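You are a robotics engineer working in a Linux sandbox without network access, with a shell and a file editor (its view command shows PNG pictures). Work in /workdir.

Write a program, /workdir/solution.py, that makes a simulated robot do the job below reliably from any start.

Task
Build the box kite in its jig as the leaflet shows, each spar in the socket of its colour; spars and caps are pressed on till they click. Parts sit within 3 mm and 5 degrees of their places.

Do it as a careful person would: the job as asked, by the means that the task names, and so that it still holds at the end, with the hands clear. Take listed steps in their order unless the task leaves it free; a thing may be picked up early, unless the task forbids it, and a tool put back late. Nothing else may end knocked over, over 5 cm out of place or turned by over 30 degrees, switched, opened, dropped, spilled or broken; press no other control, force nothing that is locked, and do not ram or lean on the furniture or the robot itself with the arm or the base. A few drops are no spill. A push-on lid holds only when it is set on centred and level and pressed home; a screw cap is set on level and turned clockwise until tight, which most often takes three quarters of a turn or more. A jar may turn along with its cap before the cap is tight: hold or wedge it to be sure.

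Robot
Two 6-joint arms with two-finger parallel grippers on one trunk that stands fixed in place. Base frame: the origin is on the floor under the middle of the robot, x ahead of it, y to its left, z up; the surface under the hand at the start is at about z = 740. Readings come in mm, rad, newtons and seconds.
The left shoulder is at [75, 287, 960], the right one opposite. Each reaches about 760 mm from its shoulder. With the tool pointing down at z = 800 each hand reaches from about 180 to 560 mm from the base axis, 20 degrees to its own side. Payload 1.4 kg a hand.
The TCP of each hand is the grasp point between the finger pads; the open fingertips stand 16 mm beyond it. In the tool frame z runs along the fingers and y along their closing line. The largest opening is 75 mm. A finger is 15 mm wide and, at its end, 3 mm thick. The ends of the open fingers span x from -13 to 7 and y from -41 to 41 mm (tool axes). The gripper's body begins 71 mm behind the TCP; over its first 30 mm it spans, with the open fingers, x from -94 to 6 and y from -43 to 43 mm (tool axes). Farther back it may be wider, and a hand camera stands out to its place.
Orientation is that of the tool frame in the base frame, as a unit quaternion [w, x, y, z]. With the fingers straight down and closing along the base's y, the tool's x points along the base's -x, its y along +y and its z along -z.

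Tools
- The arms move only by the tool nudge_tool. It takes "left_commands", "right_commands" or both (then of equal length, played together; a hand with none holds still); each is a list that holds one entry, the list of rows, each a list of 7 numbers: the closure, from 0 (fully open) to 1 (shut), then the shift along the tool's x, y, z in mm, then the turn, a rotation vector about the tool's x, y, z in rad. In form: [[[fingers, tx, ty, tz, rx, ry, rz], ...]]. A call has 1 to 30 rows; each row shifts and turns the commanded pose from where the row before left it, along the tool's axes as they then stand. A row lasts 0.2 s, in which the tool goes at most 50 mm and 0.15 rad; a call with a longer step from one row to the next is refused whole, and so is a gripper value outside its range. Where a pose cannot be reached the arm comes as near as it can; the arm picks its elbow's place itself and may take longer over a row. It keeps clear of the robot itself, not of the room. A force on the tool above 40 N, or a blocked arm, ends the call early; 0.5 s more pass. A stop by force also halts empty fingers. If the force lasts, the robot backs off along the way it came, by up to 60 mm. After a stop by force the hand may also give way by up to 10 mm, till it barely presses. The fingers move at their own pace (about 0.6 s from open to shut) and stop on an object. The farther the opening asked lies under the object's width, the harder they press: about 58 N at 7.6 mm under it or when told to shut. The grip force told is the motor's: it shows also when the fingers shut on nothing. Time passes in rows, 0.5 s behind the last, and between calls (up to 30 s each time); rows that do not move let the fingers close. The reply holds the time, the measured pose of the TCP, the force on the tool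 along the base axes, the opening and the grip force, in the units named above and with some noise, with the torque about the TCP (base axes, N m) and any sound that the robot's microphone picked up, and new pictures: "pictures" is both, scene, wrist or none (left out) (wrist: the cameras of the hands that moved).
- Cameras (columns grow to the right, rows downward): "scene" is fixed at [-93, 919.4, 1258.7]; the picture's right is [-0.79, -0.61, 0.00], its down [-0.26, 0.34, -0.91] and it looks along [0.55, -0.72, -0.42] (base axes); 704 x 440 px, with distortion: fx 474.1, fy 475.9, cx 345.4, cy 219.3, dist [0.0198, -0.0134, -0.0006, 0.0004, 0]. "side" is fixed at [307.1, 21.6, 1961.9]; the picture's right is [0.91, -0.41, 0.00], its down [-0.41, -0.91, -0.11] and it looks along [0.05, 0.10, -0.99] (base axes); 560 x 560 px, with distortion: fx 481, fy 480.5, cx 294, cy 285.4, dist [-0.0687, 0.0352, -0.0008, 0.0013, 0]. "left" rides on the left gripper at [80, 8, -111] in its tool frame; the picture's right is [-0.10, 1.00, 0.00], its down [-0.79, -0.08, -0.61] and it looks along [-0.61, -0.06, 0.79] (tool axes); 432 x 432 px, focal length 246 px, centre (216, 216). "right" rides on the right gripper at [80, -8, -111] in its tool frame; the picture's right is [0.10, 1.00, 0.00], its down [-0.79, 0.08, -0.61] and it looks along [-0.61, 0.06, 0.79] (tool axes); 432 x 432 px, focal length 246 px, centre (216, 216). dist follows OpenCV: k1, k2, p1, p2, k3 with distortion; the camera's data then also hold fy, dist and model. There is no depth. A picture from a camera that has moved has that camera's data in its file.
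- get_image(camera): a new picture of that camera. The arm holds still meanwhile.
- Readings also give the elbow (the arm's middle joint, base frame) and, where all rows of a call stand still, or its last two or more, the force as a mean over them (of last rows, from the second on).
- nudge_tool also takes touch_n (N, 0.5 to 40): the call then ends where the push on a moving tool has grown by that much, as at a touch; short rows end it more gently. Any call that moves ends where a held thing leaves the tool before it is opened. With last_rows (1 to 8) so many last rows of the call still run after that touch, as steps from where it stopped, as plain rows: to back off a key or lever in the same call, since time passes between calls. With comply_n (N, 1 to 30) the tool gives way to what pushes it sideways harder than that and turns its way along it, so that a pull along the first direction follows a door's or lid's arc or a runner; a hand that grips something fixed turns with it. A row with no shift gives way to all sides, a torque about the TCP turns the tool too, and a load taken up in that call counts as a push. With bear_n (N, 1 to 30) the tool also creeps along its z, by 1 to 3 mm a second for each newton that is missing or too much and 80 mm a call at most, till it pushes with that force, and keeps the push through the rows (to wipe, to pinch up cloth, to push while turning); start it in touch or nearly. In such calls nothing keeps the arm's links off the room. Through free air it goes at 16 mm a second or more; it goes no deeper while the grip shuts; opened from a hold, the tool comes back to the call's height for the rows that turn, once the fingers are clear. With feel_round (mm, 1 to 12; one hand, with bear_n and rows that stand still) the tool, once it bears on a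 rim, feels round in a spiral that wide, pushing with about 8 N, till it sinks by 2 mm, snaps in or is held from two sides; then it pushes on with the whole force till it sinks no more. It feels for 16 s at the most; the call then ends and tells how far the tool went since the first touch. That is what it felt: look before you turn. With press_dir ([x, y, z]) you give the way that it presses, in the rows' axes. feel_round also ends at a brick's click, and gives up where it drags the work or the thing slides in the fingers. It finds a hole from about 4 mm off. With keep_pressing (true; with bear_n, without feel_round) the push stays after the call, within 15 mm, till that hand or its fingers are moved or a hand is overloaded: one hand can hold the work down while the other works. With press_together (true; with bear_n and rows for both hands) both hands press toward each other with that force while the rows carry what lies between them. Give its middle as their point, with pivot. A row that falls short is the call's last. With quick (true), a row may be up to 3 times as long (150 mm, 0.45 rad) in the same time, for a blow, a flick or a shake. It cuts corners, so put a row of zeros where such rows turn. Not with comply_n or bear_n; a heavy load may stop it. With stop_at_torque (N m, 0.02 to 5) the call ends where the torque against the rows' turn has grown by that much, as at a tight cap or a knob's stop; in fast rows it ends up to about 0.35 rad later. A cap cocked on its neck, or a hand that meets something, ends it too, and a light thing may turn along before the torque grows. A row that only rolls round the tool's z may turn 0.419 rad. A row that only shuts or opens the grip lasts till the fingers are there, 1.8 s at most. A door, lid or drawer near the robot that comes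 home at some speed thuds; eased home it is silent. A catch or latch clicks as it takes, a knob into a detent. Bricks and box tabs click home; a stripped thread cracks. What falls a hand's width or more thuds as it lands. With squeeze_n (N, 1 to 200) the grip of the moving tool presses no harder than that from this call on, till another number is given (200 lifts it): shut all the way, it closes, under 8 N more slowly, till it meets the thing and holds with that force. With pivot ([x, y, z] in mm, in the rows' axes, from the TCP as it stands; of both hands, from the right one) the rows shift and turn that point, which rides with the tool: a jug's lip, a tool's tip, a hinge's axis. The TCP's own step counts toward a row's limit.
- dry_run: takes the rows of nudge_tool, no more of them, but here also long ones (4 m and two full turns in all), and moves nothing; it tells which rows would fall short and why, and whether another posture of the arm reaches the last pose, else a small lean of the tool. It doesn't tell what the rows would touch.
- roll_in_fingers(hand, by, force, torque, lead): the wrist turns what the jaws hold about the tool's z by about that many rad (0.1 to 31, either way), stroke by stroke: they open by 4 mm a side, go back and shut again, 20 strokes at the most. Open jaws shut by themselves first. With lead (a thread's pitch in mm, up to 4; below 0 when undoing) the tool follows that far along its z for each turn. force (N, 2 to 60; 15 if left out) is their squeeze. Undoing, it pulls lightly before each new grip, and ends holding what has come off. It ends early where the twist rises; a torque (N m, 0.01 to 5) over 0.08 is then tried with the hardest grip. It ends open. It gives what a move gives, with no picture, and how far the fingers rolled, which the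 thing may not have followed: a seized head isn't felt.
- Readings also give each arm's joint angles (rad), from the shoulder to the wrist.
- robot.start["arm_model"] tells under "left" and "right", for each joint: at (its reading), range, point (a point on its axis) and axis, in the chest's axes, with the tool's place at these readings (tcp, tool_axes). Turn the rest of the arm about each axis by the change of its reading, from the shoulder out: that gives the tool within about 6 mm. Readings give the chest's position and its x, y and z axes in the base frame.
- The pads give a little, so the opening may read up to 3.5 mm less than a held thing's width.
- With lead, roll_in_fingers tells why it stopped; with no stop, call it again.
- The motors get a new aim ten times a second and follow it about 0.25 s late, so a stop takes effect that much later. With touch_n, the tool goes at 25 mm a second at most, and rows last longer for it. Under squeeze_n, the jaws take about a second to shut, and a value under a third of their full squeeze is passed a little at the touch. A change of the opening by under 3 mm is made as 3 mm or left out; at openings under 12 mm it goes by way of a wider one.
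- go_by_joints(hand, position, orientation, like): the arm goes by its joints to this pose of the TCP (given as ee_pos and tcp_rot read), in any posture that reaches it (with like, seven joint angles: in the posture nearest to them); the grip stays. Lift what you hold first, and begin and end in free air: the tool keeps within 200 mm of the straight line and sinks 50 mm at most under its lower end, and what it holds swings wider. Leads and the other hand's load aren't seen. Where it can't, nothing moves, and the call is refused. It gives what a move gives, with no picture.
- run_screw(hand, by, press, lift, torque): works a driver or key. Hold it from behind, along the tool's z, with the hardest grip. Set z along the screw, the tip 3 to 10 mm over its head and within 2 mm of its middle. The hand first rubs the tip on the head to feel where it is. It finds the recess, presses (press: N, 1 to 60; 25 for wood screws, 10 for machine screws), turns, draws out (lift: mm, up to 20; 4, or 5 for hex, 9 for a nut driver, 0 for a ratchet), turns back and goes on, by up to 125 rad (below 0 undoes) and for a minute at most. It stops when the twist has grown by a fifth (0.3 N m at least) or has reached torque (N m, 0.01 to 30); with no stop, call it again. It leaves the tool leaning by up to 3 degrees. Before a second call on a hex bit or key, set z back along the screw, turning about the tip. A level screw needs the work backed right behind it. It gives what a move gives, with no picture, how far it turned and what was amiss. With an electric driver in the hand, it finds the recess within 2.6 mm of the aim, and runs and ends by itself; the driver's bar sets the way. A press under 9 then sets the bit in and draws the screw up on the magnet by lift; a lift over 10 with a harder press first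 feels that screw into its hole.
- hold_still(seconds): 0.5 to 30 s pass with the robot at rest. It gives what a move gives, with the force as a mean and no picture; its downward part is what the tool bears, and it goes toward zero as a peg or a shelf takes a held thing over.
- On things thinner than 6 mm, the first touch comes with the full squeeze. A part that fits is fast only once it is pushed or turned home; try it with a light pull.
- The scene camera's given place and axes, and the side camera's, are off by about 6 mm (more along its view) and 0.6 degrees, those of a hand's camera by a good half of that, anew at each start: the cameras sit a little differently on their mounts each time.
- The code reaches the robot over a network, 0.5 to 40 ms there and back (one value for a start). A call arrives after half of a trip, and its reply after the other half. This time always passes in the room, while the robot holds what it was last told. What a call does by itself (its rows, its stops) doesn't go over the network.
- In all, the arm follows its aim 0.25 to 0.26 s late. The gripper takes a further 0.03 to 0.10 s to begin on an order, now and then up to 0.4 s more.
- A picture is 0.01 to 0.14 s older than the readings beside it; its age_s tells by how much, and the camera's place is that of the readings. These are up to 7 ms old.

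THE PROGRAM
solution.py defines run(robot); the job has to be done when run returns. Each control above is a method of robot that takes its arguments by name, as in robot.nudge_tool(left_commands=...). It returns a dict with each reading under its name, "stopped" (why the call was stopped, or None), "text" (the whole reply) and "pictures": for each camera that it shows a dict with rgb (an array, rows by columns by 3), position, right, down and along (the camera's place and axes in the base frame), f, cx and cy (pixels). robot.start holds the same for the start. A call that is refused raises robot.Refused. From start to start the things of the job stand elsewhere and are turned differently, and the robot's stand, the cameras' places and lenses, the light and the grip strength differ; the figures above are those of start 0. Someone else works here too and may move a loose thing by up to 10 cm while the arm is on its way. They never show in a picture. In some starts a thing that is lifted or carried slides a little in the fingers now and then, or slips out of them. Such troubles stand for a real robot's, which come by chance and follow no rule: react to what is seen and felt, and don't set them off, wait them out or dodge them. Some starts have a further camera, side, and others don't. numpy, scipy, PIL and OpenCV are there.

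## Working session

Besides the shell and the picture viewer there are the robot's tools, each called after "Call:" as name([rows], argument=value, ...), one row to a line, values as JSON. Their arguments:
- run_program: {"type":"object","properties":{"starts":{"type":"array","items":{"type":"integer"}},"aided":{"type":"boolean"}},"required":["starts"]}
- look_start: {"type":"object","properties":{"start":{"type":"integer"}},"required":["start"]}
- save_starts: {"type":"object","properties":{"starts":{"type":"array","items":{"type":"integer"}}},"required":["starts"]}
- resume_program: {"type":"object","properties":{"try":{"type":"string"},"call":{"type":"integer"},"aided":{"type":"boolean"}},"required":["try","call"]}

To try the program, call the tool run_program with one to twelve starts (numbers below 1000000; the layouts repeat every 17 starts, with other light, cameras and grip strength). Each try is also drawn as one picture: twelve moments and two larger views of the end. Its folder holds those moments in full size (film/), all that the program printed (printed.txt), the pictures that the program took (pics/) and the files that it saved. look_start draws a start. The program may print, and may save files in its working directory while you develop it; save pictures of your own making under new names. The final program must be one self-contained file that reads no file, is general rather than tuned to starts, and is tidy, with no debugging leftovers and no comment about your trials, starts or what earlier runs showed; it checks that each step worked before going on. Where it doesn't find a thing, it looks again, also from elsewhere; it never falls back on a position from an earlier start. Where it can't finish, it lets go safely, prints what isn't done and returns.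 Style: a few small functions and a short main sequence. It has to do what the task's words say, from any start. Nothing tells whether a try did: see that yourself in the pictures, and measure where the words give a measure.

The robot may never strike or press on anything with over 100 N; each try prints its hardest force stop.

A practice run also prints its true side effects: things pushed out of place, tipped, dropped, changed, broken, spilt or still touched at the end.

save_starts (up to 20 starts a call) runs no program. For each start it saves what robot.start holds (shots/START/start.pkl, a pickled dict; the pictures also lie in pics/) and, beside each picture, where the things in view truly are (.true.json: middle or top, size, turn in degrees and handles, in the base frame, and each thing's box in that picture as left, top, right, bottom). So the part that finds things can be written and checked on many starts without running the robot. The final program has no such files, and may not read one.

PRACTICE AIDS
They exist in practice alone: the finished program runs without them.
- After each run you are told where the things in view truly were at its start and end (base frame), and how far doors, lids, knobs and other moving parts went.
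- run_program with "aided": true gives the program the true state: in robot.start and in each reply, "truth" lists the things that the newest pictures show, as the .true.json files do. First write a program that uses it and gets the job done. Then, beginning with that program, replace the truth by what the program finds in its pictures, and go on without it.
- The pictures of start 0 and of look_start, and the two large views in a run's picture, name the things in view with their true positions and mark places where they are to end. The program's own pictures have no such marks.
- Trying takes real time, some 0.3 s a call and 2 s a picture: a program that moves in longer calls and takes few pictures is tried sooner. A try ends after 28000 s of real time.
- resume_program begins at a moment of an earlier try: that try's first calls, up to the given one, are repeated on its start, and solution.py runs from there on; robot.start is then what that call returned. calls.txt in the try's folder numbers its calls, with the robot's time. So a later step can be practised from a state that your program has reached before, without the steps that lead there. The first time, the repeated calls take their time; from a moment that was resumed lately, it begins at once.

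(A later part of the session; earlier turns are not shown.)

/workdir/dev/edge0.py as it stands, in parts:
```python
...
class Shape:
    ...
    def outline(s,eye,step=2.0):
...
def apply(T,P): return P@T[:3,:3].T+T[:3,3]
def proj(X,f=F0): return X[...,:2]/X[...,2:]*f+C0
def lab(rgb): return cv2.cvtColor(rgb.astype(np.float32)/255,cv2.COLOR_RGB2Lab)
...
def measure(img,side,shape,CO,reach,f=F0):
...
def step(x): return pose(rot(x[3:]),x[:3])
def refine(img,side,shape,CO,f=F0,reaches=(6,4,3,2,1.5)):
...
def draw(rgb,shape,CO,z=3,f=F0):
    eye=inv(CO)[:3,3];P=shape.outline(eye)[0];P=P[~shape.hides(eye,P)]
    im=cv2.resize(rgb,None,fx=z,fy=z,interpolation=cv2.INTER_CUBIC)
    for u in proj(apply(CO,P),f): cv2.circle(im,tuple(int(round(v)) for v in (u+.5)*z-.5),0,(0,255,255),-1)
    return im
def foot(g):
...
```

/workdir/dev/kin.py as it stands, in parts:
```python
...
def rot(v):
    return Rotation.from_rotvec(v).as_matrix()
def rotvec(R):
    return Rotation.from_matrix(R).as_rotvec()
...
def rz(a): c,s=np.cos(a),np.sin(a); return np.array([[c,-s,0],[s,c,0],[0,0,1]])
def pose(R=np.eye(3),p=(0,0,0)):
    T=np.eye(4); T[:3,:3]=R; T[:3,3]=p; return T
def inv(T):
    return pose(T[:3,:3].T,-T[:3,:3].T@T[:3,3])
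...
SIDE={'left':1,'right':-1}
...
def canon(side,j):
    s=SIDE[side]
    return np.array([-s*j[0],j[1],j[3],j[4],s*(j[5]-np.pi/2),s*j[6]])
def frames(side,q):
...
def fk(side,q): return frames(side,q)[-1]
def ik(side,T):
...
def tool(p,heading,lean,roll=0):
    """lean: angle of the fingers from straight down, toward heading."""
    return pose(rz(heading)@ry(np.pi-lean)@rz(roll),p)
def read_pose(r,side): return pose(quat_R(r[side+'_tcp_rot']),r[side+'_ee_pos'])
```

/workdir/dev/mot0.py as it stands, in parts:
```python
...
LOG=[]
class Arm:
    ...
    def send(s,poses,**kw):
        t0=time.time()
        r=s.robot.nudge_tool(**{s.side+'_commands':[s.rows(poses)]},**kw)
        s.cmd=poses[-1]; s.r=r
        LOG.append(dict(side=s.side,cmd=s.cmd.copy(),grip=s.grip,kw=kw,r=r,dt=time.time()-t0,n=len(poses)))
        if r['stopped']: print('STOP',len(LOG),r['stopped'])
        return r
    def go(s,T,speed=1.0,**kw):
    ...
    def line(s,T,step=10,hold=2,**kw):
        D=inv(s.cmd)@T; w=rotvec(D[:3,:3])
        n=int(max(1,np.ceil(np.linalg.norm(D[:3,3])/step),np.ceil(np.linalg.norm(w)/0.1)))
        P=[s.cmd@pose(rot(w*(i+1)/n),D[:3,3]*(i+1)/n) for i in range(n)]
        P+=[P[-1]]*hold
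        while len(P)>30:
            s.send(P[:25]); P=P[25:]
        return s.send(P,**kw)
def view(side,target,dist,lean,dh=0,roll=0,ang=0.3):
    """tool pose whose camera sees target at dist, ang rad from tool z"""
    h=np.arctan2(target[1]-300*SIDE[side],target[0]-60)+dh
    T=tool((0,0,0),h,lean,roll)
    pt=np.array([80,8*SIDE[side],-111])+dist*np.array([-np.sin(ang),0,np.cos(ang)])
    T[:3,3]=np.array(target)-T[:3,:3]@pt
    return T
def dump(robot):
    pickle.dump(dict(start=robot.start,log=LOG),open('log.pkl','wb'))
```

View /workdir/pics/z.png

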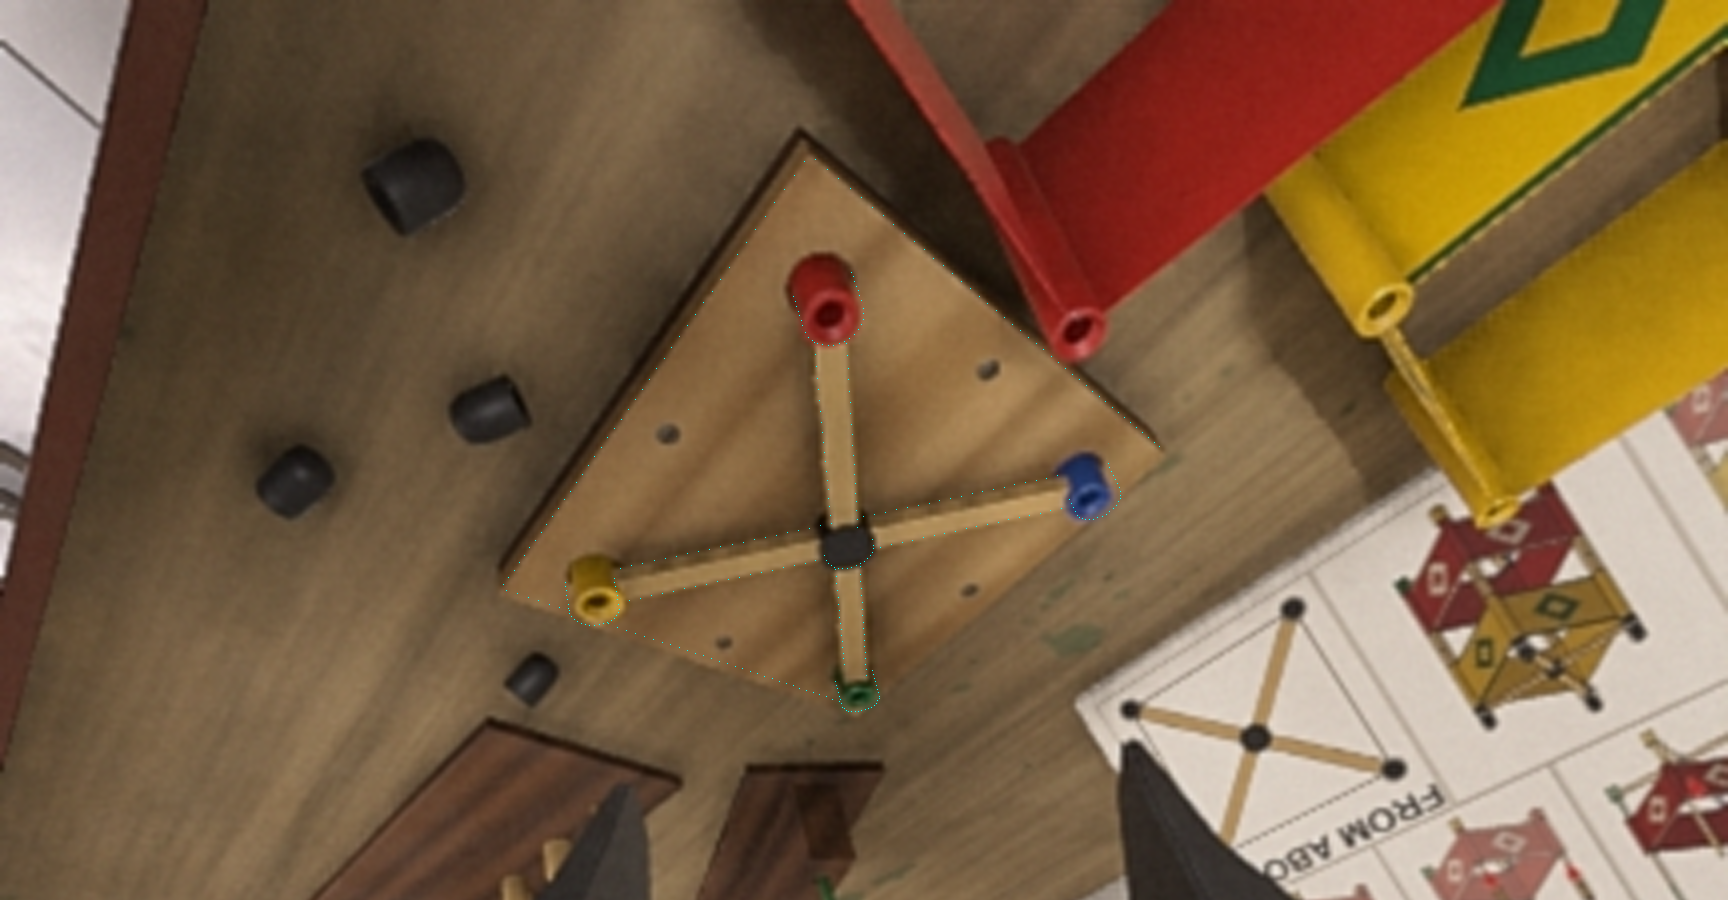

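```bash
cd /workdir/dev && cat > a3.py <<'E'
from edge0 import *
import edge0
import pickle,sys
from PIL import Image
np.set_printoptions(precision=2,suppress=True,linewidth=220)
g=np.array([65,8.3,8.5,-2,4,-12,-4,86.7,-18,245.6,0,0.])
OUT=pickle.load(open('a2.pkl','rb'))
V=[]
for st in OUT:
    L=pickle.load(open(f'../runs/005_start{st}/log.pkl','rb'))['log']
    for i,CO in OUT[st]:
        l=L[i];s=l['side'];p=l['r']['pictures'][s]
        V.append(dict(st=st,i=i,side=s,img=lab(p['rgb']),rgb=p['rgb'],CO=CO,C=pose(np.array([p['right'],p['down'],p['along']]).T,p['position']),q=canon(s,l['r'][s+'_joint angles']),qc=ik(s,l['cmd']),T=read_pose(l['r'],s),qprev=canon(s,L[i-1]['r'][s+'_joint angles'])))
for it,reach in enumerate((4,3,3,2,2,1.5,1.5)):
    S=foot(g);H=np.eye(len(g))*1e-2;H[0,0]=1e9;b=np.zeros(len(g));R=[]
    SS=[foot(g+1e-3*np.eye(len(g))[k]) for k in range(9)]
    for v in V:
        f=g[9];edge0.C0=215.5+g[10:12]
        v['CO'],_,_=refine(v['img'],v['side'],S,v['CO'],f,(reach,));CO=v['CO']
        idx,P,q,n,w,M=measure(v['img'],v['side'],S,CO,reach,f)
        X=apply(CO,P);r=((proj(X,f)-q)*n).sum(1)
        G=np.c_[n*f/X[:,2:],-(n*X[:,:2]).sum(1)*f/X[:,2]**2]@CO[:3,:3]
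        J=np.c_[G,np.cross(P,G)];W=w/(1+(r/(0.25*reach))**2);eye=inv(CO)[:3,3]
        Jg=np.c_[np.array([((s.outline(eye)[0][idx]-P)*G).sum(1)/1e-3 for s in SS]).T,(n*X[:,:2]/X[:,2:]).sum(1),n]
        A=J.T@(J*W[:,None]);B=J.T@(Jg*W[:,None]);v['H']=A
        H+=Jg.T@(Jg*W[:,None])-B.T@np.linalg.solve(A,B);b+=Jg.T@(W*r)-B.T@np.linalg.solve(A,J.T@(W*r));R+=list(zip(M,r))
    g=g-np.linalg.solve(H,b);print(g,np.median(abs(np.array([r for m,r in R]))))
import collections
D=collections.defaultdict(list)
for m,r in R: D[m].append(r)
for m in D: print(m,len(D[m]),'%.2f %.2f'%(np.median(D[m]),np.median(abs(np.array(D[m])))),end='; ')
v=V[5];Image.fromarray(draw(v['rgb'],foot(g),v['CO'],4,g[9])[:900]).save('../pics/z.png')
for v in V: del v['img'],v['rgb']
pickle.dump(V,open('a3.pkl','wb'))
E
time python3 a3.py
```

```text
[ 65.     8.05   9.8   -1.85   4.5  -10.2   -4.03  88.47 -16.67 244.82  -0.24  -0.6 ] 0.4944355720340957
[ 65.     8.11  10.21  -1.7    4.65  -9.77  -3.83  89.47 -15.8  245.36  -0.06   1.19] 0.36138452912096497
[ 65.     8.22  10.34  -1.68   4.72  -9.53  -3.83  89.98 -15.33 246.05  -0.07   1.79] 0.2972407721301435
[ 65.     8.28  10.39  -1.71   4.76  -9.81  -3.86  90.12 -15.   246.16  -0.16   1.75] 0.20515825279711253
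[ 65.     8.31  10.42  -1.72   4.79  -9.99  -3.89  90.15 -14.81 246.27  -0.17   1.77] 0.16379525506787576
[ 65.     8.32  10.44  -1.77   4.82 -10.1   -3.94  90.16 -14.7  246.26  -0.15   1.57] 0.13417978743125278
[ 65.     8.33  10.45  -1.78   4.83 -10.13  -3.96  90.16 -14.65 246.21  -0.14   1.4 ] 0.12240229541625833
('red', 'r', 0, 0) 2521 0.04 0.23; ('red', 'r', 0, 1) 2999 0.05 0.17; ('blue', 'r', 1, 0) 2383 0.03 0.16; ('blue', 'r', 1, 1) 2853 0.05 0.15; ('green', 'r', 2, 0) 2308 0.06 0.20; ('green', 'r', 2, 1) 2861 0.08 0.16; ('yellow', 'r', 3, 0) 2550 -0.06 0.22; ('yellow', 'r', 3, 1) 3006 -0.18 0.20; ('black', 'r', 4, 0) 605 0.03 0.16; ('black', 'r', 4, 1) 3164 -0.00 0.13; ('wood', 'b', 0, 1) 7271 -0.00 0.09; ('wood', 'b', 0, -1) 6246 0.05 0.17; ('wood', 'b', 1, -1) 6550 -0.02 0.18; ('wood', 'b', 1, 1) 7090 -0.03 0.09; ('board', 'b', 2, 1) 15159 -0.01 0.09; ('board', 'b', 2, -1) 12534 0.01 0.10; 
real	0m25.602s
user	0m25.130s
sys	0m0.872s
```

```bash
cd /workdir/dev && sed -i 's/^g=np.array(.*/g=np.array([65,8.33,10.45,-1.8,4.83,-10.1,-4,90.15,-14.6,245.6,0,0.])/; s/H\[0,0\]=1e9;/H[0,0]=H[9,9]=H[10,10]=H[11,11]=1e9;/; s/(4,3,3,2,2,1.5,1.5)/(6,5,4,3,2,2,1.5,1.5,1.5)/' a3.py && python3 a3.py | tail -2 | head -1 && cat > a4.py <<'E'
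from edge0 import *
import pickle,sys
from scipy.optimize import least_squares
np.set_printoptions(precision=2,suppress=True,linewidth=220)
V=pickle.load(open('a3.pkl','rb'))
def mean_pose(Ts): return pose(Rotation.from_matrix([T[:3,:3] for T in Ts]).mean().as_matrix(),np.mean([T[:3,3] for T in Ts],0))
MT={s:mean_pose([inv(v['T'])@v['C'] for v in V if v['side']==s]) for s in SIDE}
def grav(side,q):
    F=frames(side,q);m=[(1,1.47,(0,0,130)),(2,0.98,(-54,0,122)),(3,0.47,(0,0,55)),(4,0.4,(0,0,35)),(5,0.5,(0,0,80))]
    t=np.zeros(6)
    for k,mm,c in m:
        p=apply(F[k],np.array(c,float))
        for j in range(k+1):
            ax=F[j][:3,:3]@[[0,0,1],[0,1,0],[0,1,0],[0,1,0],[-1,0,0],[0,0,-1]][j]
            t[j]+=ax@np.cross(p-F[j][:3,3],[0,0,-9.81*mm])/1000
    return t
if __name__=='__main__':
  for s in SIDE: print(s,MT[s][:3,3],np.round(rotvec(MT[s][:3,:3]),4).tolist())
  for v in V:
    v['qq']=ik(v['side'],v['C']@inv(MT[v['side']])); v['g']=grav(v['side'],v['q']); v['L']=np.linalg.cholesky(v['H']).T
    if v['qq'] is None: v['qq']=v['q']
  for st in (0,3,5):
    for side in SIDE:
        W=[v for v in V if v['st']==st and v['side']==side]
        O=[v['C']@v['CO'] for v in W];O0=mean_pose(O)
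        print('##',st,side,len(W),'raw jig',O0[:3,3],np.degrees(rotvec(O0[:3,:3])),'sd',np.std([o[:3,3] for o in O],0),np.degrees(np.std([rotvec(o[:3,:3]) for o in O],0)))
        yaw=rotvec(O0[:3,:3])[2]
        def res(x,raw=False):
            Ow=pose(rot([x[3],x[4],0])@rz(yaw+x[5]),np.r_[O0[:2,3],770]+x[:3]);out=[]
            for v in W:
                q=v['qq']+x[6:12]+x[18:24]*v['g']+x[24:30]*np.sign(v['q']-v['qprev'])+x[30:36]*v['qq']
                E=inv(v['CO'])@inv(fk(side,q)@MT[side]@step(x[12:18]))@Ow
                e=np.r_[E[:3,3],rotvec(E[:3,:3])]
                out.append(e if raw else v['L']@e)
            return np.array(out)
        for name,ex in (('off',[]),('grav',[18]),('grav+back',[18,24]),('grav+scale',[18,30])):
            sg=np.r_[50,50,50,.05,.05,.3,[0.001]+[.05]*5,[3]*3,[.01]*3,[1e-7]*18]
            for k in ex: sg[k:k+6]=.03
            o=least_squares(lambda y:np.r_[res(y*sg).ravel(),y],np.zeros(36),loss='soft_l1',max_nfev=12);x=o.x*sg
            e=res(x,True)
            print(name,'chi %.2f'%np.median(abs(res(x))),'e',1.48*np.median(abs(e[:,:3]),0),np.degrees(1.48*np.median(abs(e[:,3:]),0)),'jig',x[:3]+np.r_[O0[:2,3],770],np.degrees(x[3:5]),'off',np.degrees(x[7:12]),'cam',x[12:15],np.degrees(x[15:18]),[np.round(x[k:k+6]*1000,1).tolist() for k in ex])
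E
time python3 a4.py
```

```text
[ 65.     8.34  10.45  -1.73   4.85 -10.04  -3.95  90.19 -14.67 245.6   -0.     0.  ] 0.12973916982280131
left [  80.29    8.37 -111.83] [-0.4968, -0.5472, 1.6021]
right [  80.74   -6.59 -110.62] [-0.5342, -0.4843, 1.4153]
## 0 left 35 raw jig [419.32 123.96 762.71] [ 1.56  2.53 -0.89] sd [3.46 4.82 3.  ] [0.55 0.35 0.13]
off chi 1.00 e [0.27 0.67 0.29] [0.19 0.11 0.17] jig [430.54 112.41 762.14] [-0.09  0.87] off [ 0.24  0.84 -3.7  -0.32  0.85] cam [-1.41 -2.06 -2.43] [ 0.35 -0.2  -0.07] []
grav chi 2.66 e [2.6  3.26 0.86] [0.45 0.71 0.17] jig [431.77 116.77 775.51] [0.17 0.28] off [-0.19 -0.13 -0.37 -0.09  0.04] cam [-0.07 -0.15 -0.16] [ 0.03 -0.02 -0.01] [[-0.0, -0.2, -4.9, -0.7, 0.8, 0.0]]
grav+back chi 1.37 e [1.79 2.2  0.66] [0.15 0.17 0.16] jig [434.58 115.07 777.24] [0.24 0.35] off [-0.23 -0.16 -0.46 -0.1   0.08] cam [-0.13 -0.21 -0.21] [ 0.04 -0.03 -0.01] [[0.0, -0.3, -5.6, -0.9, 1.0, 0.0], [-1.1, -0.0, 0.4, -0.9, -3.5, 0.8]]
grav+scale chi 1.68 e [1.9  2.79 0.75] [0.21 0.11 0.19] jig [433.42 116.11 776.12] [0.25 0.41] off [-0.26 -0.11 -0.44 -0.07  0.15] cam [-0.17 -0.26 -0.24] [ 0.05 -0.03 -0.01] [[0.0, -0.5, -4.6, -0.8, 0.6, 0.0], [0.2, 1.2, 0.1, -5.3, -1.3, 1.5]]
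## 0 right 31 raw jig [419.44 107.97 764.98] [-2.17  1.52  1.35] sd [2.49 1.98 1.8 ] [0.44 0.24 0.21]
off chi 1.94 e [1.27 1.   0.59] [0.19 0.26 0.29] jig [430.66 118.91 775.15] [-0.39  0.09] off [-0.19 -0.45 -1.9  -0.28 -0.25] cam [-0.58 -0.25 -0.62] [-0.01 -0.11 -0.01] []
grav chi 2.05 e [0.92 0.83 0.76] [0.19 0.23 0.28] jig [429.49 117.38 769.75] [-0.55  0.32] off [-0.49 -0.34 -2.13 -0.25 -0.45] cam [-0.59 -0.39 -0.73] [ 0.01 -0.13 -0.01] [[0.0, 1.3, 0.4, 3.8, 1.1, -0.0]]
grav+back chi 2.03 e [1.22 1.23 0.81] [0.25 0.16 0.21] jig [429.49 119.6  776.98] [-0.41  0.23] off [-0.21 -0.27 -0.91 -0.16 -0.13] cam [-0.2  -0.18 -0.33] [ 0.01 -0.04  0.  ] [[-0.0, 0.4, -3.6, -0.4, 1.7, 0.0], [-2.6, -0.9, -0.5, -2.8, -1.7, -1.2]]
grav+scale chi 1.61 e [0.74 0.66 0.52] [0.14 0.23 0.19] jig [427.62 116.73 769.54] [-0.39  0.61] off [-0.55 -0.4  -1.23 -0.16 -1.02] cam [-0.5  -0.51 -0.51] [ 0.05 -0.14 -0.  ] [[0.0, 0.9, 1.9, -2.9, 1.6, -0.0], [-0.1, 1.7, -2.5, -12.3, -3.0, 0.2]]
## 3 left 27 raw jig [424.02  50.12 777.66] [-2.77 -2.06  0.98] sd [2.95 2.77 2.65] [0.45 0.26 0.17]
off chi 2.57 e [0.94 1.13 1.24] [0.18 0.91 0.2 ] jig [407.17  64.1  763.99] [-0.7  -0.19] off [ 0.47  1.21  1.67  0.12 -0.48] cam [0.34 0.28 0.31] [-0.02  0.06  0.04] []
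grav chi 2.57 e [1.84 1.24 0.5 ] [0.9  0.25 0.17] jig [408.87  61.92 763.97] [-0.39 -0.21] off [ 0.19  0.19  0.5   0.13 -0.2 ] cam [0.13 0.16 0.2 ] [-0.02  0.02  0.02] [[0.0, -0.3, 6.6, 0.8, -1.1, 0.0]]
grav+back chi 1.69 e [0.89 0.65 0.58] [0.53 0.18 0.11] jig [408.8   64.04 766.2 ] [-0.97 -0.03] off [ 0.29  0.17  1.33  0.3  -0.62] cam [0.36 0.28 0.4 ] [-0.02  0.07  0.05] [[0.0, -0.4, 4.7, -1.4, -0.6, 0.0], [-3.6, -1.3, 0.0, 0.8, -1.0, -0.7]]
grav+scale chi 5.67 e [1.96 2.01 0.55] [2.29 1.14 0.2 ] jig [414.78  56.72 770.04] [-0.16 -0.12] off [ 0.13  0.11  0.2   0.04 -0.08] cam [0.06 0.07 0.09] [-0.01  0.01  0.01] [[0.0, -0.8, 4.2, 0.6, -0.5, 0.0], [-0.8, -0.7, 1.3, 2.1, 0.9, -0.5]]
## 3 right 35 raw jig [418.63  71.42 773.93] [ 2.24  0.31 -4.56] sd [2.59 3.54 1.76] [0.81 0.74 0.28]
off chi 1.91 e [1.3  1.22 0.83] [0.43 0.22 0.19] jig [415.84  66.53 775.34] [1.12 0.04] off [-0.54  0.28  0.72  0.84  3.95] cam [-4.04  1.02  0.23] [-0.11 -0.53 -0.21] []
grav chi 2.48 e [1.17 1.33 1.79] [0.48 0.33 0.22] jig [413.49  68.82 772.29] [1.36 0.57] off [ 0.3  -0.01  1.16  1.05  2.91] cam [-2.95  0.25  0.25] [ 0.01 -0.47 -0.22] [[-0.0, -0.7, -1.2, 2.1, 0.6, 0.0]]
grav+back chi 5.66 e [1.89 2.93 1.49] [2.03 0.66 0.33] jig [416.22  69.2  770.33] [0.19 0.08] off [ 0.05  0.03  0.09 -0.07  0.17] cam [-0.14  0.01  0.02] [ 0.   -0.03 -0.02] [[-0.0, 0.2, 1.1, 0.2, -0.0, -0.0], [-1.0, -0.5, 0.3, 1.5, 0.6, -0.3]]
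grav+scale chi 3.31 e [1.76 2.73 0.88] [0.73 0.59 0.25] jig [414.73  66.11 770.81] [0.73 0.38] off [ 0.14  0.05  0.31 -0.08  0.81] cam [-0.66  0.02  0.02] [ 0.01 -0.12 -0.07] [[0.0, -0.6, 2.1, 1.0, 0.2, -0.0], [0.8, -0.8, -2.4, 5.2, -0.4, -0.4]]
## 5 left 36 raw jig [467.54  70.68 763.6 ] [ 2.09  0.75 -2.58] sd [2.04 2.5  4.11] [1.01 1.59 0.28]
off chi 2.46 e [1.05 1.12 1.02] [0.42 0.54 0.23] jig [481.5   64.64 772.93] [ 0.81 -0.24] off [ 0.15 -0.85 -1.46  0.67  0.8 ] cam [-0.72 -0.39 -0.17] [ 0.03 -0.15 -0.09] []
grav chi 2.27 e [0.83 1.03 0.79] [0.37 0.81 0.22] jig [477.43  67.16 770.75] [1.06 0.12] off [-0.29 -0.09 -0.91  0.65  1.07] cam [-1.03 -0.46 -0.34] [ 0.07 -0.19 -0.1 ] [[0.0, 1.0, -2.2, -0.1, -1.0, 0.0]]
grav+back chi 5.53 e [1.81 1.56 1.24] [1.72 2.06 0.25] jig [474.46  66.3  767.45] [0.22 0.04] off [-0.13 -0.12 -0.18  0.07  0.13] cam [-0.11 -0.06 -0.07] [ 0.01 -0.02 -0.01] [[-0.0, 2.4, -4.0, -0.6, 0.1, -0.0], [0.1, 0.2, 0.0, -1.6, -0.2, 0.1]]
grav+scale chi 3.16 e [0.66 1.43 1.14] [0.35 0.82 0.22] jig [479.78  66.92 770.04] [1.   0.03] off [-0.28 -0.14 -0.6   0.7   0.94] cam [-0.88 -0.36 -0.25] [ 0.05 -0.16 -0.09] [[0.0, 2.1, -3.0, -1.2, -0.4, 0.0], [-1.2, 1.1, -1.2, -6.5, 1.3, 1.0]]
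## 5 right 35 raw jig [470.74  75.59 776.92] [ 0.52 -2.3   1.96] sd [1.88 2.55 1.9 ] [0.64 0.77 0.37]
off chi 2.19 e [1.21 1.23 0.46] [0.51 0.5  0.31] jig [460.5   70.75 765.83] [-0.09 -0.21] off [ 0.34  0.72  1.19  0.87 -0.25] cam [-0.67  1.05  1.3 ] [-0.26 -0.12 -0.02] []
grav chi 2.77 e [1.52 1.93 1.34] [0.59 0.77 0.29] jig [459.99  69.48 762.88] [-0.03 -0.5 ] off [ 0.11  0.15  0.48  0.7  -0.16] cam [-0.12  0.32  0.36] [-0.06 -0.02  0.  ] [[-0.0, 0.4, 3.7, 0.2, -1.3, 0.0]]
grav+back chi 1.31 e [0.45 0.57 0.49] [0.28 0.36 0.15] jig [461.48  71.54 770.12] [ 0.13 -0.29] off [ 0.22  0.23  1.37  0.95 -0.64] cam [-0.83  1.11  1.15] [-0.23 -0.19 -0.04] [[0.0, -0.2, 0.4, -1.1, -1.3, 0.0], [-1.9, -0.0, 0.5, 0.1, 0.2, -0.4]]
grav+scale chi 3.54 e [1.62 2.29 1.48] [0.53 0.83 0.34] jig [464.94  71.23 767.31] [ 0.   -0.26] off [ 0.07  0.08  0.17  0.3  -0.06] cam [-0.04  0.1   0.12] [-0.02 -0.    0.  ] [[-0.0, 0.3, 2.5, 0.4, -0.5, -0.0], [-0.8, -0.3, 0.4, 1.6, 1.0, -0.2]]
real	0m36.101s
user	0m36.176s
sys	0m0.072s
```

```bash
cd /workdir/dev && cat > a5.py <<'E'
from a4 import *
for v in V:
    v['qq']=ik(v['side'],v['C']@inv(MT[v['side']])); v['g']=grav(v['side'],v['q']); v['L']=np.linalg.cholesky(v['H']).T
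    if v['qq'] is None: v['qq']=v['q']
RES=[]
for st in (0,3,5):
    for side in SIDE:
        W=[v for v in V if v['st']==st and v['side']==side]
        O=[v['C']@v['CO'] for v in W];O0=mean_pose(O)
        print('##',st,side,len(W))
        yaw=rotvec(O0[:3,:3])[2]
        def res(x,raw=False):
            Ow=pose(rot([x[3],x[4],0])@rz(yaw+x[5]),np.r_[O0[:2,3],770]+x[:3]);out=[]
            for v in W:
                q=v['qq']+x[6:12]+x[18:24]*v['g']+x[24:30]*np.sign(v['q']-v['qprev'])+x[30:36]*v['qq']+x[36:42]*np.tanh(v['g']/0.05)
                E=inv(v['CO'])@inv(fk(side,q)@MT[side]@step(x[12:18]))@Ow
                e=np.r_[E[:3,3],rotvec(E[:3,:3])]
                out.append(e if raw else v['L']@e)
            return np.array(out)
        for name,ex in (('off',[]),('grav',[18]),('grav+back',[18,24]),('g+b+sg',[18,24,36]),('g+b+scale',[18,24,30])):
            sg=np.r_[50,50,50,.05,.05,.3,[0.001]+[.05]*5,[3]*3,[.01]*3,[1e-7]*24]
            for k in ex: sg[k:k+6]=.03
            y=np.zeros(len(sg))
            for it in range(4):
                r=res(y*sg);J=np.array([(res((y+1e-3*e)*sg)-r).ravel()/1e-3 if s>1e-6 else 0*r.ravel() for e,s in zip(np.eye(len(y)),sg)]).T
                d=0*y
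                for k in range(8):
                    w=np.repeat(1/(1+((r+(J@d).reshape(-1,6))**2).sum(1)/10),6) if it else np.ones(r.size)
                    d=-np.linalg.solve(J.T@(J*w[:,None])+np.eye(len(y)),J.T@(w*r.ravel())+y)
                y=y+d
            x=y*sg;e=res(x,True)
            print('%-10s'%name,'chi %.2f'%np.median(abs(res(x))),'e',1.48*np.median(abs(e[:,:3]),0),np.degrees(1.48*np.median(abs(e[:,3:]),0)),end=' ')
            if name in('g+b+sg',): print('\n   jig',x[:3]+np.r_[O0[:2,3],770],np.degrees(x[3:5]),'off',np.degrees(x[7:12]),'cam',x[12:15],np.degrees(x[15:18]),'\n   ',[np.round(x[k:k+6]*1000,1).tolist() for k in ex],end='')
            print()
E
time python3 a5.py
```

```text
## 0 left 35
off        chi 0.90 e [0.22 0.7  0.29] [0.09 0.12 0.14] 
grav       chi 0.93 e [0.25 0.62 0.23] [0.1  0.1  0.14] 
grav+back  chi 0.50 e [0.25 0.28 0.28] [0.07 0.1  0.04] 
g+b+sg     chi 0.40 e [0.2  0.18 0.24] [0.09 0.11 0.04] 
   jig [428.34 112.94 765.03] [-0.22  0.78] off [-0.12  0.08 -3.24 -0.38  0.98] cam [-2.02 -2.22 -4.57] [ 0.07 -0.12  0.04] 
    [[0.0, 0.9, 1.7, 1.2, 0.5, 0.0], [-2.6, -0.1, -0.0, 0.1, -0.9, -1.0], [0.0, -0.8, 0.5, 0.8, 1.8, 0.0]]
g+b+scale  chi 0.49 e [0.22 0.34 0.17] [0.07 0.13 0.03] 
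## 0 right 31
off        chi 1.23 e [0.41 0.72 0.55] [0.14 0.12 0.13] 
grav       chi 1.39 e [0.36 0.68 0.45] [0.13 0.14 0.14] 
grav+back  chi 0.71 e [0.22 0.24 0.29] [0.09 0.1  0.07] 
g+b+sg     chi 0.59 e [0.19 0.16 0.28] [0.1  0.08 0.05] 
   jig [429.36 118.44 760.33] [0.29 0.89] off [ 0.96  0.15 -2.34 -0.13 -1.61] cam [-2.93 -3.14 -1.42] [-0.37 -0.    0.39] 
    [[0.0, -0.4, -0.0, 0.1, 2.4, 0.0], [-2.2, -0.3, 0.0, -0.1, -1.0, -0.7], [0.0, 6.0, 0.9, -14.7, 1.2, 0.0]]
g+b+scale  chi 0.57 e [0.23 0.22 0.33] [0.08 0.09 0.05] 
## 3 left 27
off        chi 1.39 e [0.55 0.79 0.48] [0.1  0.13 0.18] 
grav       chi 1.25 e [0.34 0.6  0.29] [0.12 0.18 0.18] 
grav+back  chi 0.43 e [0.16 0.17 0.34] [0.09 0.11 0.04] 
g+b+sg     chi 0.44 e [0.18 0.14 0.32] [0.07 0.1  0.03] 
   jig [404.6   65.8  766.07] [0.03 0.83] off [ 0.23  0.04  2.64  0.13 -1.26] cam [-0.02  1.56  0.51] [0.04 0.06 0.12] 
    [[0.0, 0.6, 2.3, 1.2, 16.9, 0.0], [-3.1, -0.7, 0.0, 0.1, -0.9, -0.9], [0.0, 1.5, 0.2, 0.2, 0.9, 0.0]]
g+b+scale  chi 0.40 e [0.16 0.16 0.34] [0.06 0.1  0.03] 
## 3 right 35
off        chi 1.11 e [0.7  0.58 0.42] [0.21 0.16 0.14] 
grav       chi 1.06 e [0.73 0.58 0.39] [0.23 0.16 0.14] 
grav+back  chi 0.67 e [0.33 0.46 0.47] [0.18 0.17 0.07] 
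g+b+sg     chi 0.69 e [0.33 0.45 0.46] [0.19 0.16 0.07] 
   jig [414.59  64.61 766.19] [0.05 0.44] off [ 0.5  -0.02 -0.03  0.5   5.5 ] cam [-5.47  0.66  0.21] [ 0.09 -0.05  0.23] 
    [[0.0, -0.1, 0.1, 2.1, 8.7, 0.0], [-2.4, -0.8, -0.1, -0.2, -0.6, -0.6], [0.0, 3.2, -0.1, 11.1, 0.6, 0.0]]
g+b+scale  chi 0.66 e [0.31 0.41 0.45] [0.19 0.16 0.07] 
## 5 left 36
off        chi 1.32 e [0.57 0.65 0.42] [0.24 0.14 0.17] 
grav       chi 1.34 e [0.51 0.55 0.35] [0.2  0.14 0.19] 
grav+back  chi 0.75 e [0.22 0.21 0.37] [0.18 0.15 0.07] 
g+b+sg     chi 0.75 e [0.19 0.23 0.36] [0.18 0.14 0.07] 
   jig [479.06  66.31 762.3 ] [0.46 0.99] off [ 0.58 -0.76 -1.43  0.7   2.98] cam [-0.59 -2.13  0.32] [-0.13 -0.2  -0.25] 
    [[0.0, 0.8, 2.0, 1.0, 12.9, 0.0], [-1.7, -0.4, -0.3, -0.3, 0.0, -0.6], [0.0, 3.7, -4.8, -7.5, 0.7, 0.0]]
g+b+scale  chi 0.78 e [0.22 0.21 0.34] [0.18 0.18 0.06] 
## 5 right 35
off        chi 1.31 e [0.59 0.68 0.58] [0.09 0.18 0.19] 
grav       chi 1.23 e [0.57 0.81 0.62] [0.12 0.2  0.18] 
grav+back  chi 0.68 e [0.34 0.37 0.33] [0.15 0.15 0.09] 
g+b+sg     chi 0.67 e [0.27 0.3  0.36] [0.13 0.15 0.09] 
   jig [458.79  69.61 762.67] [-0.1   0.95] off [ 0.36 -0.01  0.98  1.06 -1.93] cam [-1.36  1.83  2.06] [-0.17 -0.19  0.07] 
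    [[0.0, 0.5, 2.0, 0.2, 15.4, 0.0], [-2.3, -0.5, -0.0, -0.4, -0.6, -0.4], [0.0, 2.3, -0.0, 6.2, 0.9, 0.0]]
g+b+scale  chi 0.62 e [0.33 0.31 0.37] [0.13 0.11 0.07] 
real	0m15.214s
user	0m15.341s
sys	0m0.060s
```

```bash
cd /workdir/dev && cat > a6.py <<'E'
from a4 import *
AX=np.array([[0,0,1],[0,1,0],[0,1,0],[0,1,0],[-1,0,0],[0,0,-1.]])
def jac(side,q):
    F=frames(side,q);return np.array([np.r_[np.cross(F[j][:3,:3]@AX[j],F[6][:3,3]-F[j][:3,3])/1000,F[j][:3,:3]@AX[j]] for j in range(6)]).T
for st in (0,3,5):
    L=pickle.load(open(f'../runs/005_start{st}/log.pkl','rb'))['log']
    for side in SIDE:
        A=[];B=[];S=[];G=[];qp=None
        for l in L:
            if l['side']!=side: continue
            r=l['r'];q=canon(side,r[side+'_joint angles']);qc=ik(side,l['cmd'])
            if qp is not None and abs(q-qc).max()<.04 and abs(q-qp).max()>.05:
                A.append(q-qc);B.append(jac(side,q).T@np.r_[r[side+'_mean force'],r[side+'_wrist_torque']]);S.append(np.sign(q-qp));G.append(grav(side,q))
            qp=q
        A,B,S,G=map(np.array,(A,B,S,G))
        print(st,side,len(A),'K',(A*B).sum(0)/(A*A).sum(0),'corr',[round(np.corrcoef(A[:,j],B[:,j])[0,1],2).item() for j in range(6)])
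        X=[np.linalg.lstsq(np.c_[S[:,j],np.ones(len(A)),G[:,j]],A[:,j]*1000,rcond=None) for j in range(6)]
        print('    fr',np.array([x[0][0] for x in X]),'c',np.array([x[0][1] for x in X]),'g',np.array([x[0][2] for x in X]),'sd',np.array([np.std(np.c_[S[:,j],np.ones(len(A)),G[:,j]]@X[j][0]-A[:,j]*1000) for j in range(6)]))
from PIL import Image
L=pickle.load(open(f'../runs/005_start3/log.pkl','rb'))['log']
W=Image.new('RGB',(648*3,648*2))
for i,l in enumerate([l for l in L if l['grip']>0 and l['side']=='left']):
    print(l['grip'],l['r']['left_finger_gap'],l['r']['left_finger_force'])
    W.paste(Image.fromarray(l['r']['pictures']['left']['rgb']).crop((54,70,378,394)).resize((648,648),Image.BICUBIC),(648*(i%3),648*(i//3)))
W.save('../pics/z.png')
E
python3 a6.py
```

```text
0 left 38 K [ 30.68 -29.27  93.05 -40.57 -10.89   5.32] corr [0.77, -0.64, 0.88, -0.47, -0.63, 0.53]
    fr [ -4.33  -9.13 -10.72  -8.09  -5.67  -8.35] c [-2.45 -1.78  7.81  4.08  0.07  2.38] g [ 0.    0.08 -1.47 -7.45 15.07  0.  ] sd [2.69 4.99 4.03 4.78 2.95 3.45]
0 right 37 K [ 14.06 -30.09 107.08 -60.32   2.95   6.11] corr [0.31, -0.62, 0.86, -0.51, 0.26, 0.42]
    fr [ -4.08 -14.39 -11.33  -9.2   -8.25  -8.28] c [  0.09  -3.68 -44.4   -0.77  -0.35   0.65] g [ 0.    0.58  9.14  0.47 12.49  0.  ] sd [1.7  5.75 6.66 5.07 2.91 3.02]
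3 left 38 K [ 26.27 -20.27  98.56 -63.57  -8.97   8.19] corr [0.62, -0.4, 0.87, -0.73, -0.52, 0.52]
    fr [ -5.96 -10.56  -9.57  -8.72  -5.2   -6.26] c [-0.05 -3.85 32.45 -2.4   0.19  1.04] g [ 0.    0.64 -5.66  1.77 14.41  0.  ] sd [3.13 5.66 5.21 5.71 3.03 2.63]
3 right 37 K [ 39.23 -28.49 112.15 -56.64  -5.31   7.6 ] corr [0.69, -0.63, 0.8, -0.45, -0.45, 0.52]
    fr [ -4.74 -12.4   -8.87  -8.1   -8.14  -8.11] c [ 0.66  9.7  55.3  -0.25 -1.26 -0.21] g [  0.    -0.93 -10.72  -3.75   9.41  -0.  ] sd [2.31 4.03 5.43 5.12 2.73 2.5 ]
5 left 38 K [ 26.35 -15.3   97.43 -47.93  -5.41   6.32] corr [0.65, -0.34, 0.83, -0.49, -0.46, 0.6]
    fr [ -5.16 -10.43  -9.85  -6.89  -8.49  -9.36] c [-2.52  0.65  9.53 -0.85  0.49  1.7 ] g [ 0.    0.17 -1.59  1.01 10.69  0.  ] sd [2.75 4.66 5.62 5.14 2.96 3.15]
5 right 37 K [ 34.57 -38.4   98.96 -57.15  -5.16  11.1 ] corr [0.53, -0.72, 0.83, -0.48, -0.42, 0.6]
    fr [ -3.63 -12.9  -11.1   -7.56  -6.87  -8.34] c [  0.37  12.5  136.01  -8.54  -1.28   0.52] g [  0.    -1.68 -26.03  14.77  11.41  -0.  ] sd [1.91 5.89 7.27 6.21 2.73 2.51]
0.25 56.1 0.1
0.5 38.0 0.0
0.7 23.1 0.0
0.8 14.9 0.2
0.9 8.0 0.1
1.0 0.0 40.1
```

View /workdir/pics/z.png

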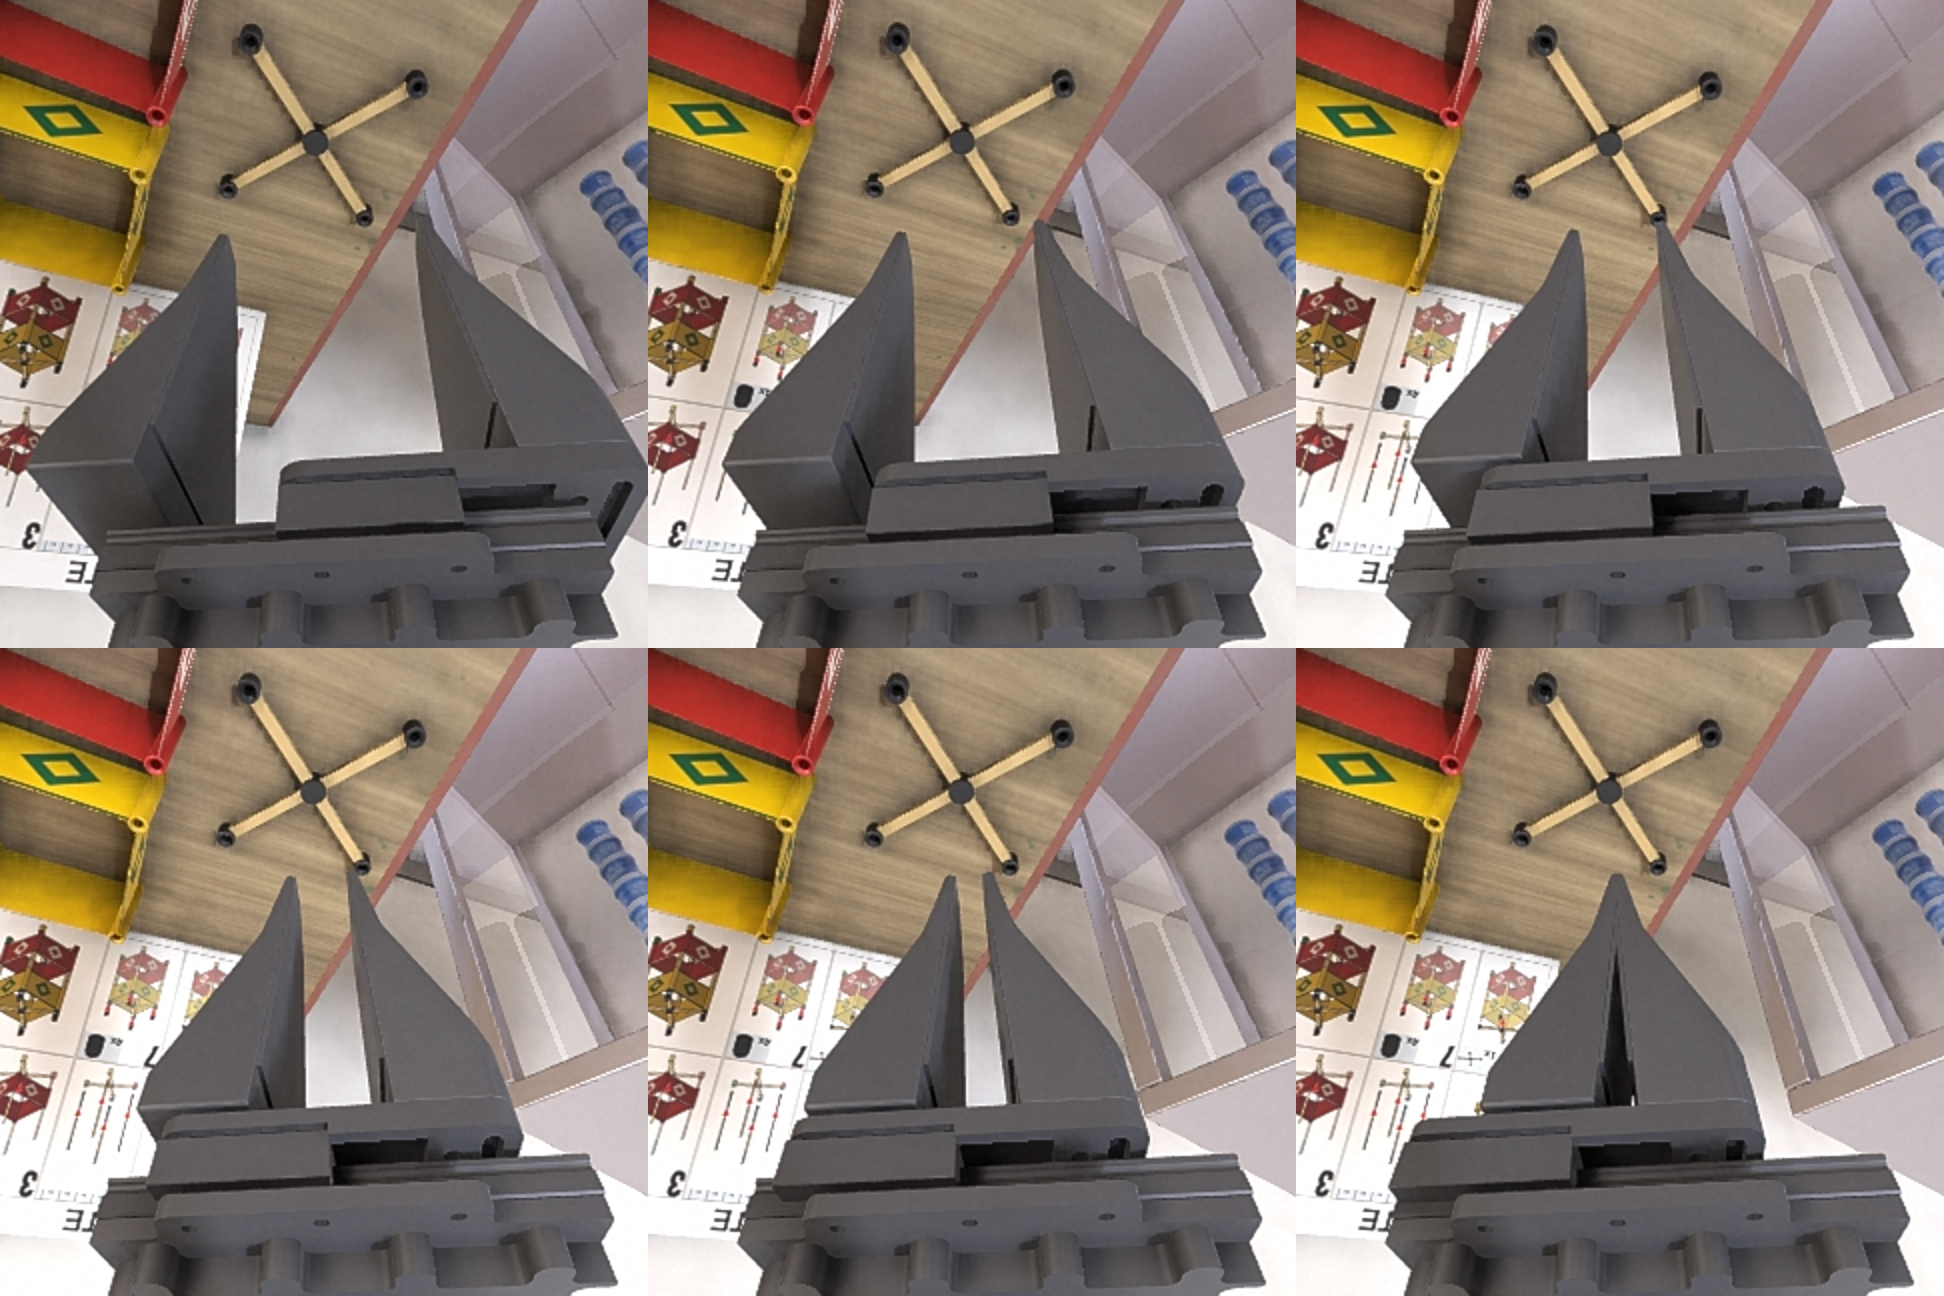

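```bash
cd /workdir/dev && cat > e3.py <<'E'
def run(robot):
    A={s:Arm(robot,s) for s in SIDE}
    park={s:tool((300,430*SIDE[s],1040),0.5*SIDE[s],0.2) for s in SIDE}
    try:
        for s in SIDE: A[s].go(park[s])
        a=A['right']
        T0=tool((450,60,960),0.74,0.95); a.go(T0); q0=ik('right',T0)
        for j in range(6):
            q=q0.copy()
            for d in [1]*12+[-1]*22+[1]*10:
                q[j]+=d*(0.0015 if j==0 else 0.003); a.send([fk('right',q)]); LOG[-1]['tag']=('j',j)
        # dither
        for k in range(6):
            q=q0+np.random.default_rng(k).normal(0,0.01,6)
            amp=np.array([5,15,13,10,10,10])*1e-3
            a.send([fk('right',q+amp*m) for m in (2,2,-1.6,-1.6,1.3,1.3,-1.1,-1.1,0.9,0.9,-.7,-.7,0)]); LOG[-1]['tag']=('d',k)
        # pictures of the right gripper by the left camera
        b=A['left']; a.grip=0.8
        a.go(tool((430,40,930),0.9,0.9))
        for lean,dh,d in((0.7,0,270),(0.9,-0.1,260),(0.4,0,280)):
            b.go(view('left',(400,10,960),d,lean,dh,0,0.4),pictures='wrist'); LOG[-1]['tag']=('v',0)
        b.go(park['left'])
        a.grip=1.0
        for lean in (0.65,):
            a.go(tool((420,75,800),0.8,lean)); a.line(tool((420,75,776),0.8,lean),step=4)
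            for k in range(16):
                T=a.cmd.copy();T[2,3]-=3; r=a.line(T,hold=3); LOG[-1]['tag']=('p',k)
                if r['stopped'] or r['right_wrist_force'][2]>28: break
            a.line(tool((420,75,830),0.8,lean))
    finally:
        dump(robot)
E
cat kin.py mot0.py e3.py > ../solution.py
```

```text
(no output)
```

Call:
run_program(starts=[17], aided=true)

```text
start 17: the program crashed; ended at 199 s after 268 calls; force stops 0; side effects: none; picture: runs/006_start17/film.png
truly, at the start (base frame, mm): spacer tube middle [444.0, -102.0, 778.0], turned -95.0 degrees; spacer tube middle [441.0, -145.0, 778.0], turned -95.0 degrees; spacer tube middle [437.0, -189.0, 778.0], turned -95.0 degrees; spacer tube middle [434.0, -233.0, 778.0], turned -95.0 degrees; red sail cell middle [329.0, 305.0, 777.0], turned -99.0 degrees; yellow sail cell middle [519.0, 346.0, 777.0], turned -92.0 degrees; head cross middle [321.0, 513.0, 748.0], turned 114.0 degrees; red long spar middle [572.0, -100.0, 876.0], turned -66.0 degrees; end cap middle [261.0, 37.0, 748.0], turned 165.0 degrees; yellow long spar middle [608.0, -181.0, 876.0], turned -66.0 degrees; end cap middle [298.0, 88.0, 748.0], turned 56.0 degrees; green long spar middle [554.0, -60.0, 876.0], turned -66.0 degrees; end cap middle [366.0, -19.0, 749.0], turned 63.0 degrees; blue long spar middle [590.0, -140.0, 876.0], turned -66.0 degrees; end cap middle [258.0, 141.0, 749.0], turned 45.0 degrees; red rung middle [326.0, -448.0, 782.0], turned -90.0 degrees
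truly, at the end (base frame, mm): spacer tube middle [444.0, -102.0, 778.0], turned -95.0 degrees; spacer tube middle [441.0, -145.0, 778.0], turned -95.0 degrees; spacer tube middle [437.0, -189.0, 778.0], turned -95.0 degrees; spacer tube middle [434.0, -233.0, 778.0], turned -95.0 degrees; red sail cell middle [329.0, 305.0, 777.0], turned -99.0 degrees; yellow sail cell middle [519.0, 346.0, 777.0], turned -92.0 degrees; head cross middle [321.0, 513.0, 748.0], turned 114.0 degrees; red long spar middle [572.0, -100.0, 876.0], turned -66.0 degrees; end cap middle [261.0, 37.0, 748.0], turned 165.0 degrees; yellow long spar middle [608.0, -181.0, 876.0], turned -66.0 degrees; end cap middle [298.0, 88.0, 748.0], turned 56.0 degrees; green long spar middle [554.0, -60.0, 876.0], turned -66.0 degrees; end cap middle [366.0, -19.0, 749.0], turned 63.0 degrees; blue long spar middle [590.0, -140.0, 876.0], turned -66.0 degrees; end cap middle [258.0, 141.0, 749.0], turned 45.0 degrees; foot cross middle [420.0, 115.0, 759.0], turned -90.0 degrees
Traceback (most recent call last):
  File "solution.py", line 115, in run
    a.send([fk('right',q+amp*m) for m in (2,2,-1.6,-1.6,1.3,1.3,-1.1,-1.1,0.9,0.9,-.7,-.7,0)]); LOG[-1]['tag']=('d',k)
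    ~~~~~~^^^^^^^^^^^^^^^^^^^^^^^^^^^^^^^^^^^^^^^^^^^^^^^^^^^^^^^^^^^^^^^^^^^^^^^^^^^^^^^^^^^^
  File "solution.py", line 66, in send
    r=s.robot.nudge_tool(**{s.side+'_commands':[s.rows(poses)]},**kw)
Refused: row 3 steps farther than a row can; nothing moved
```

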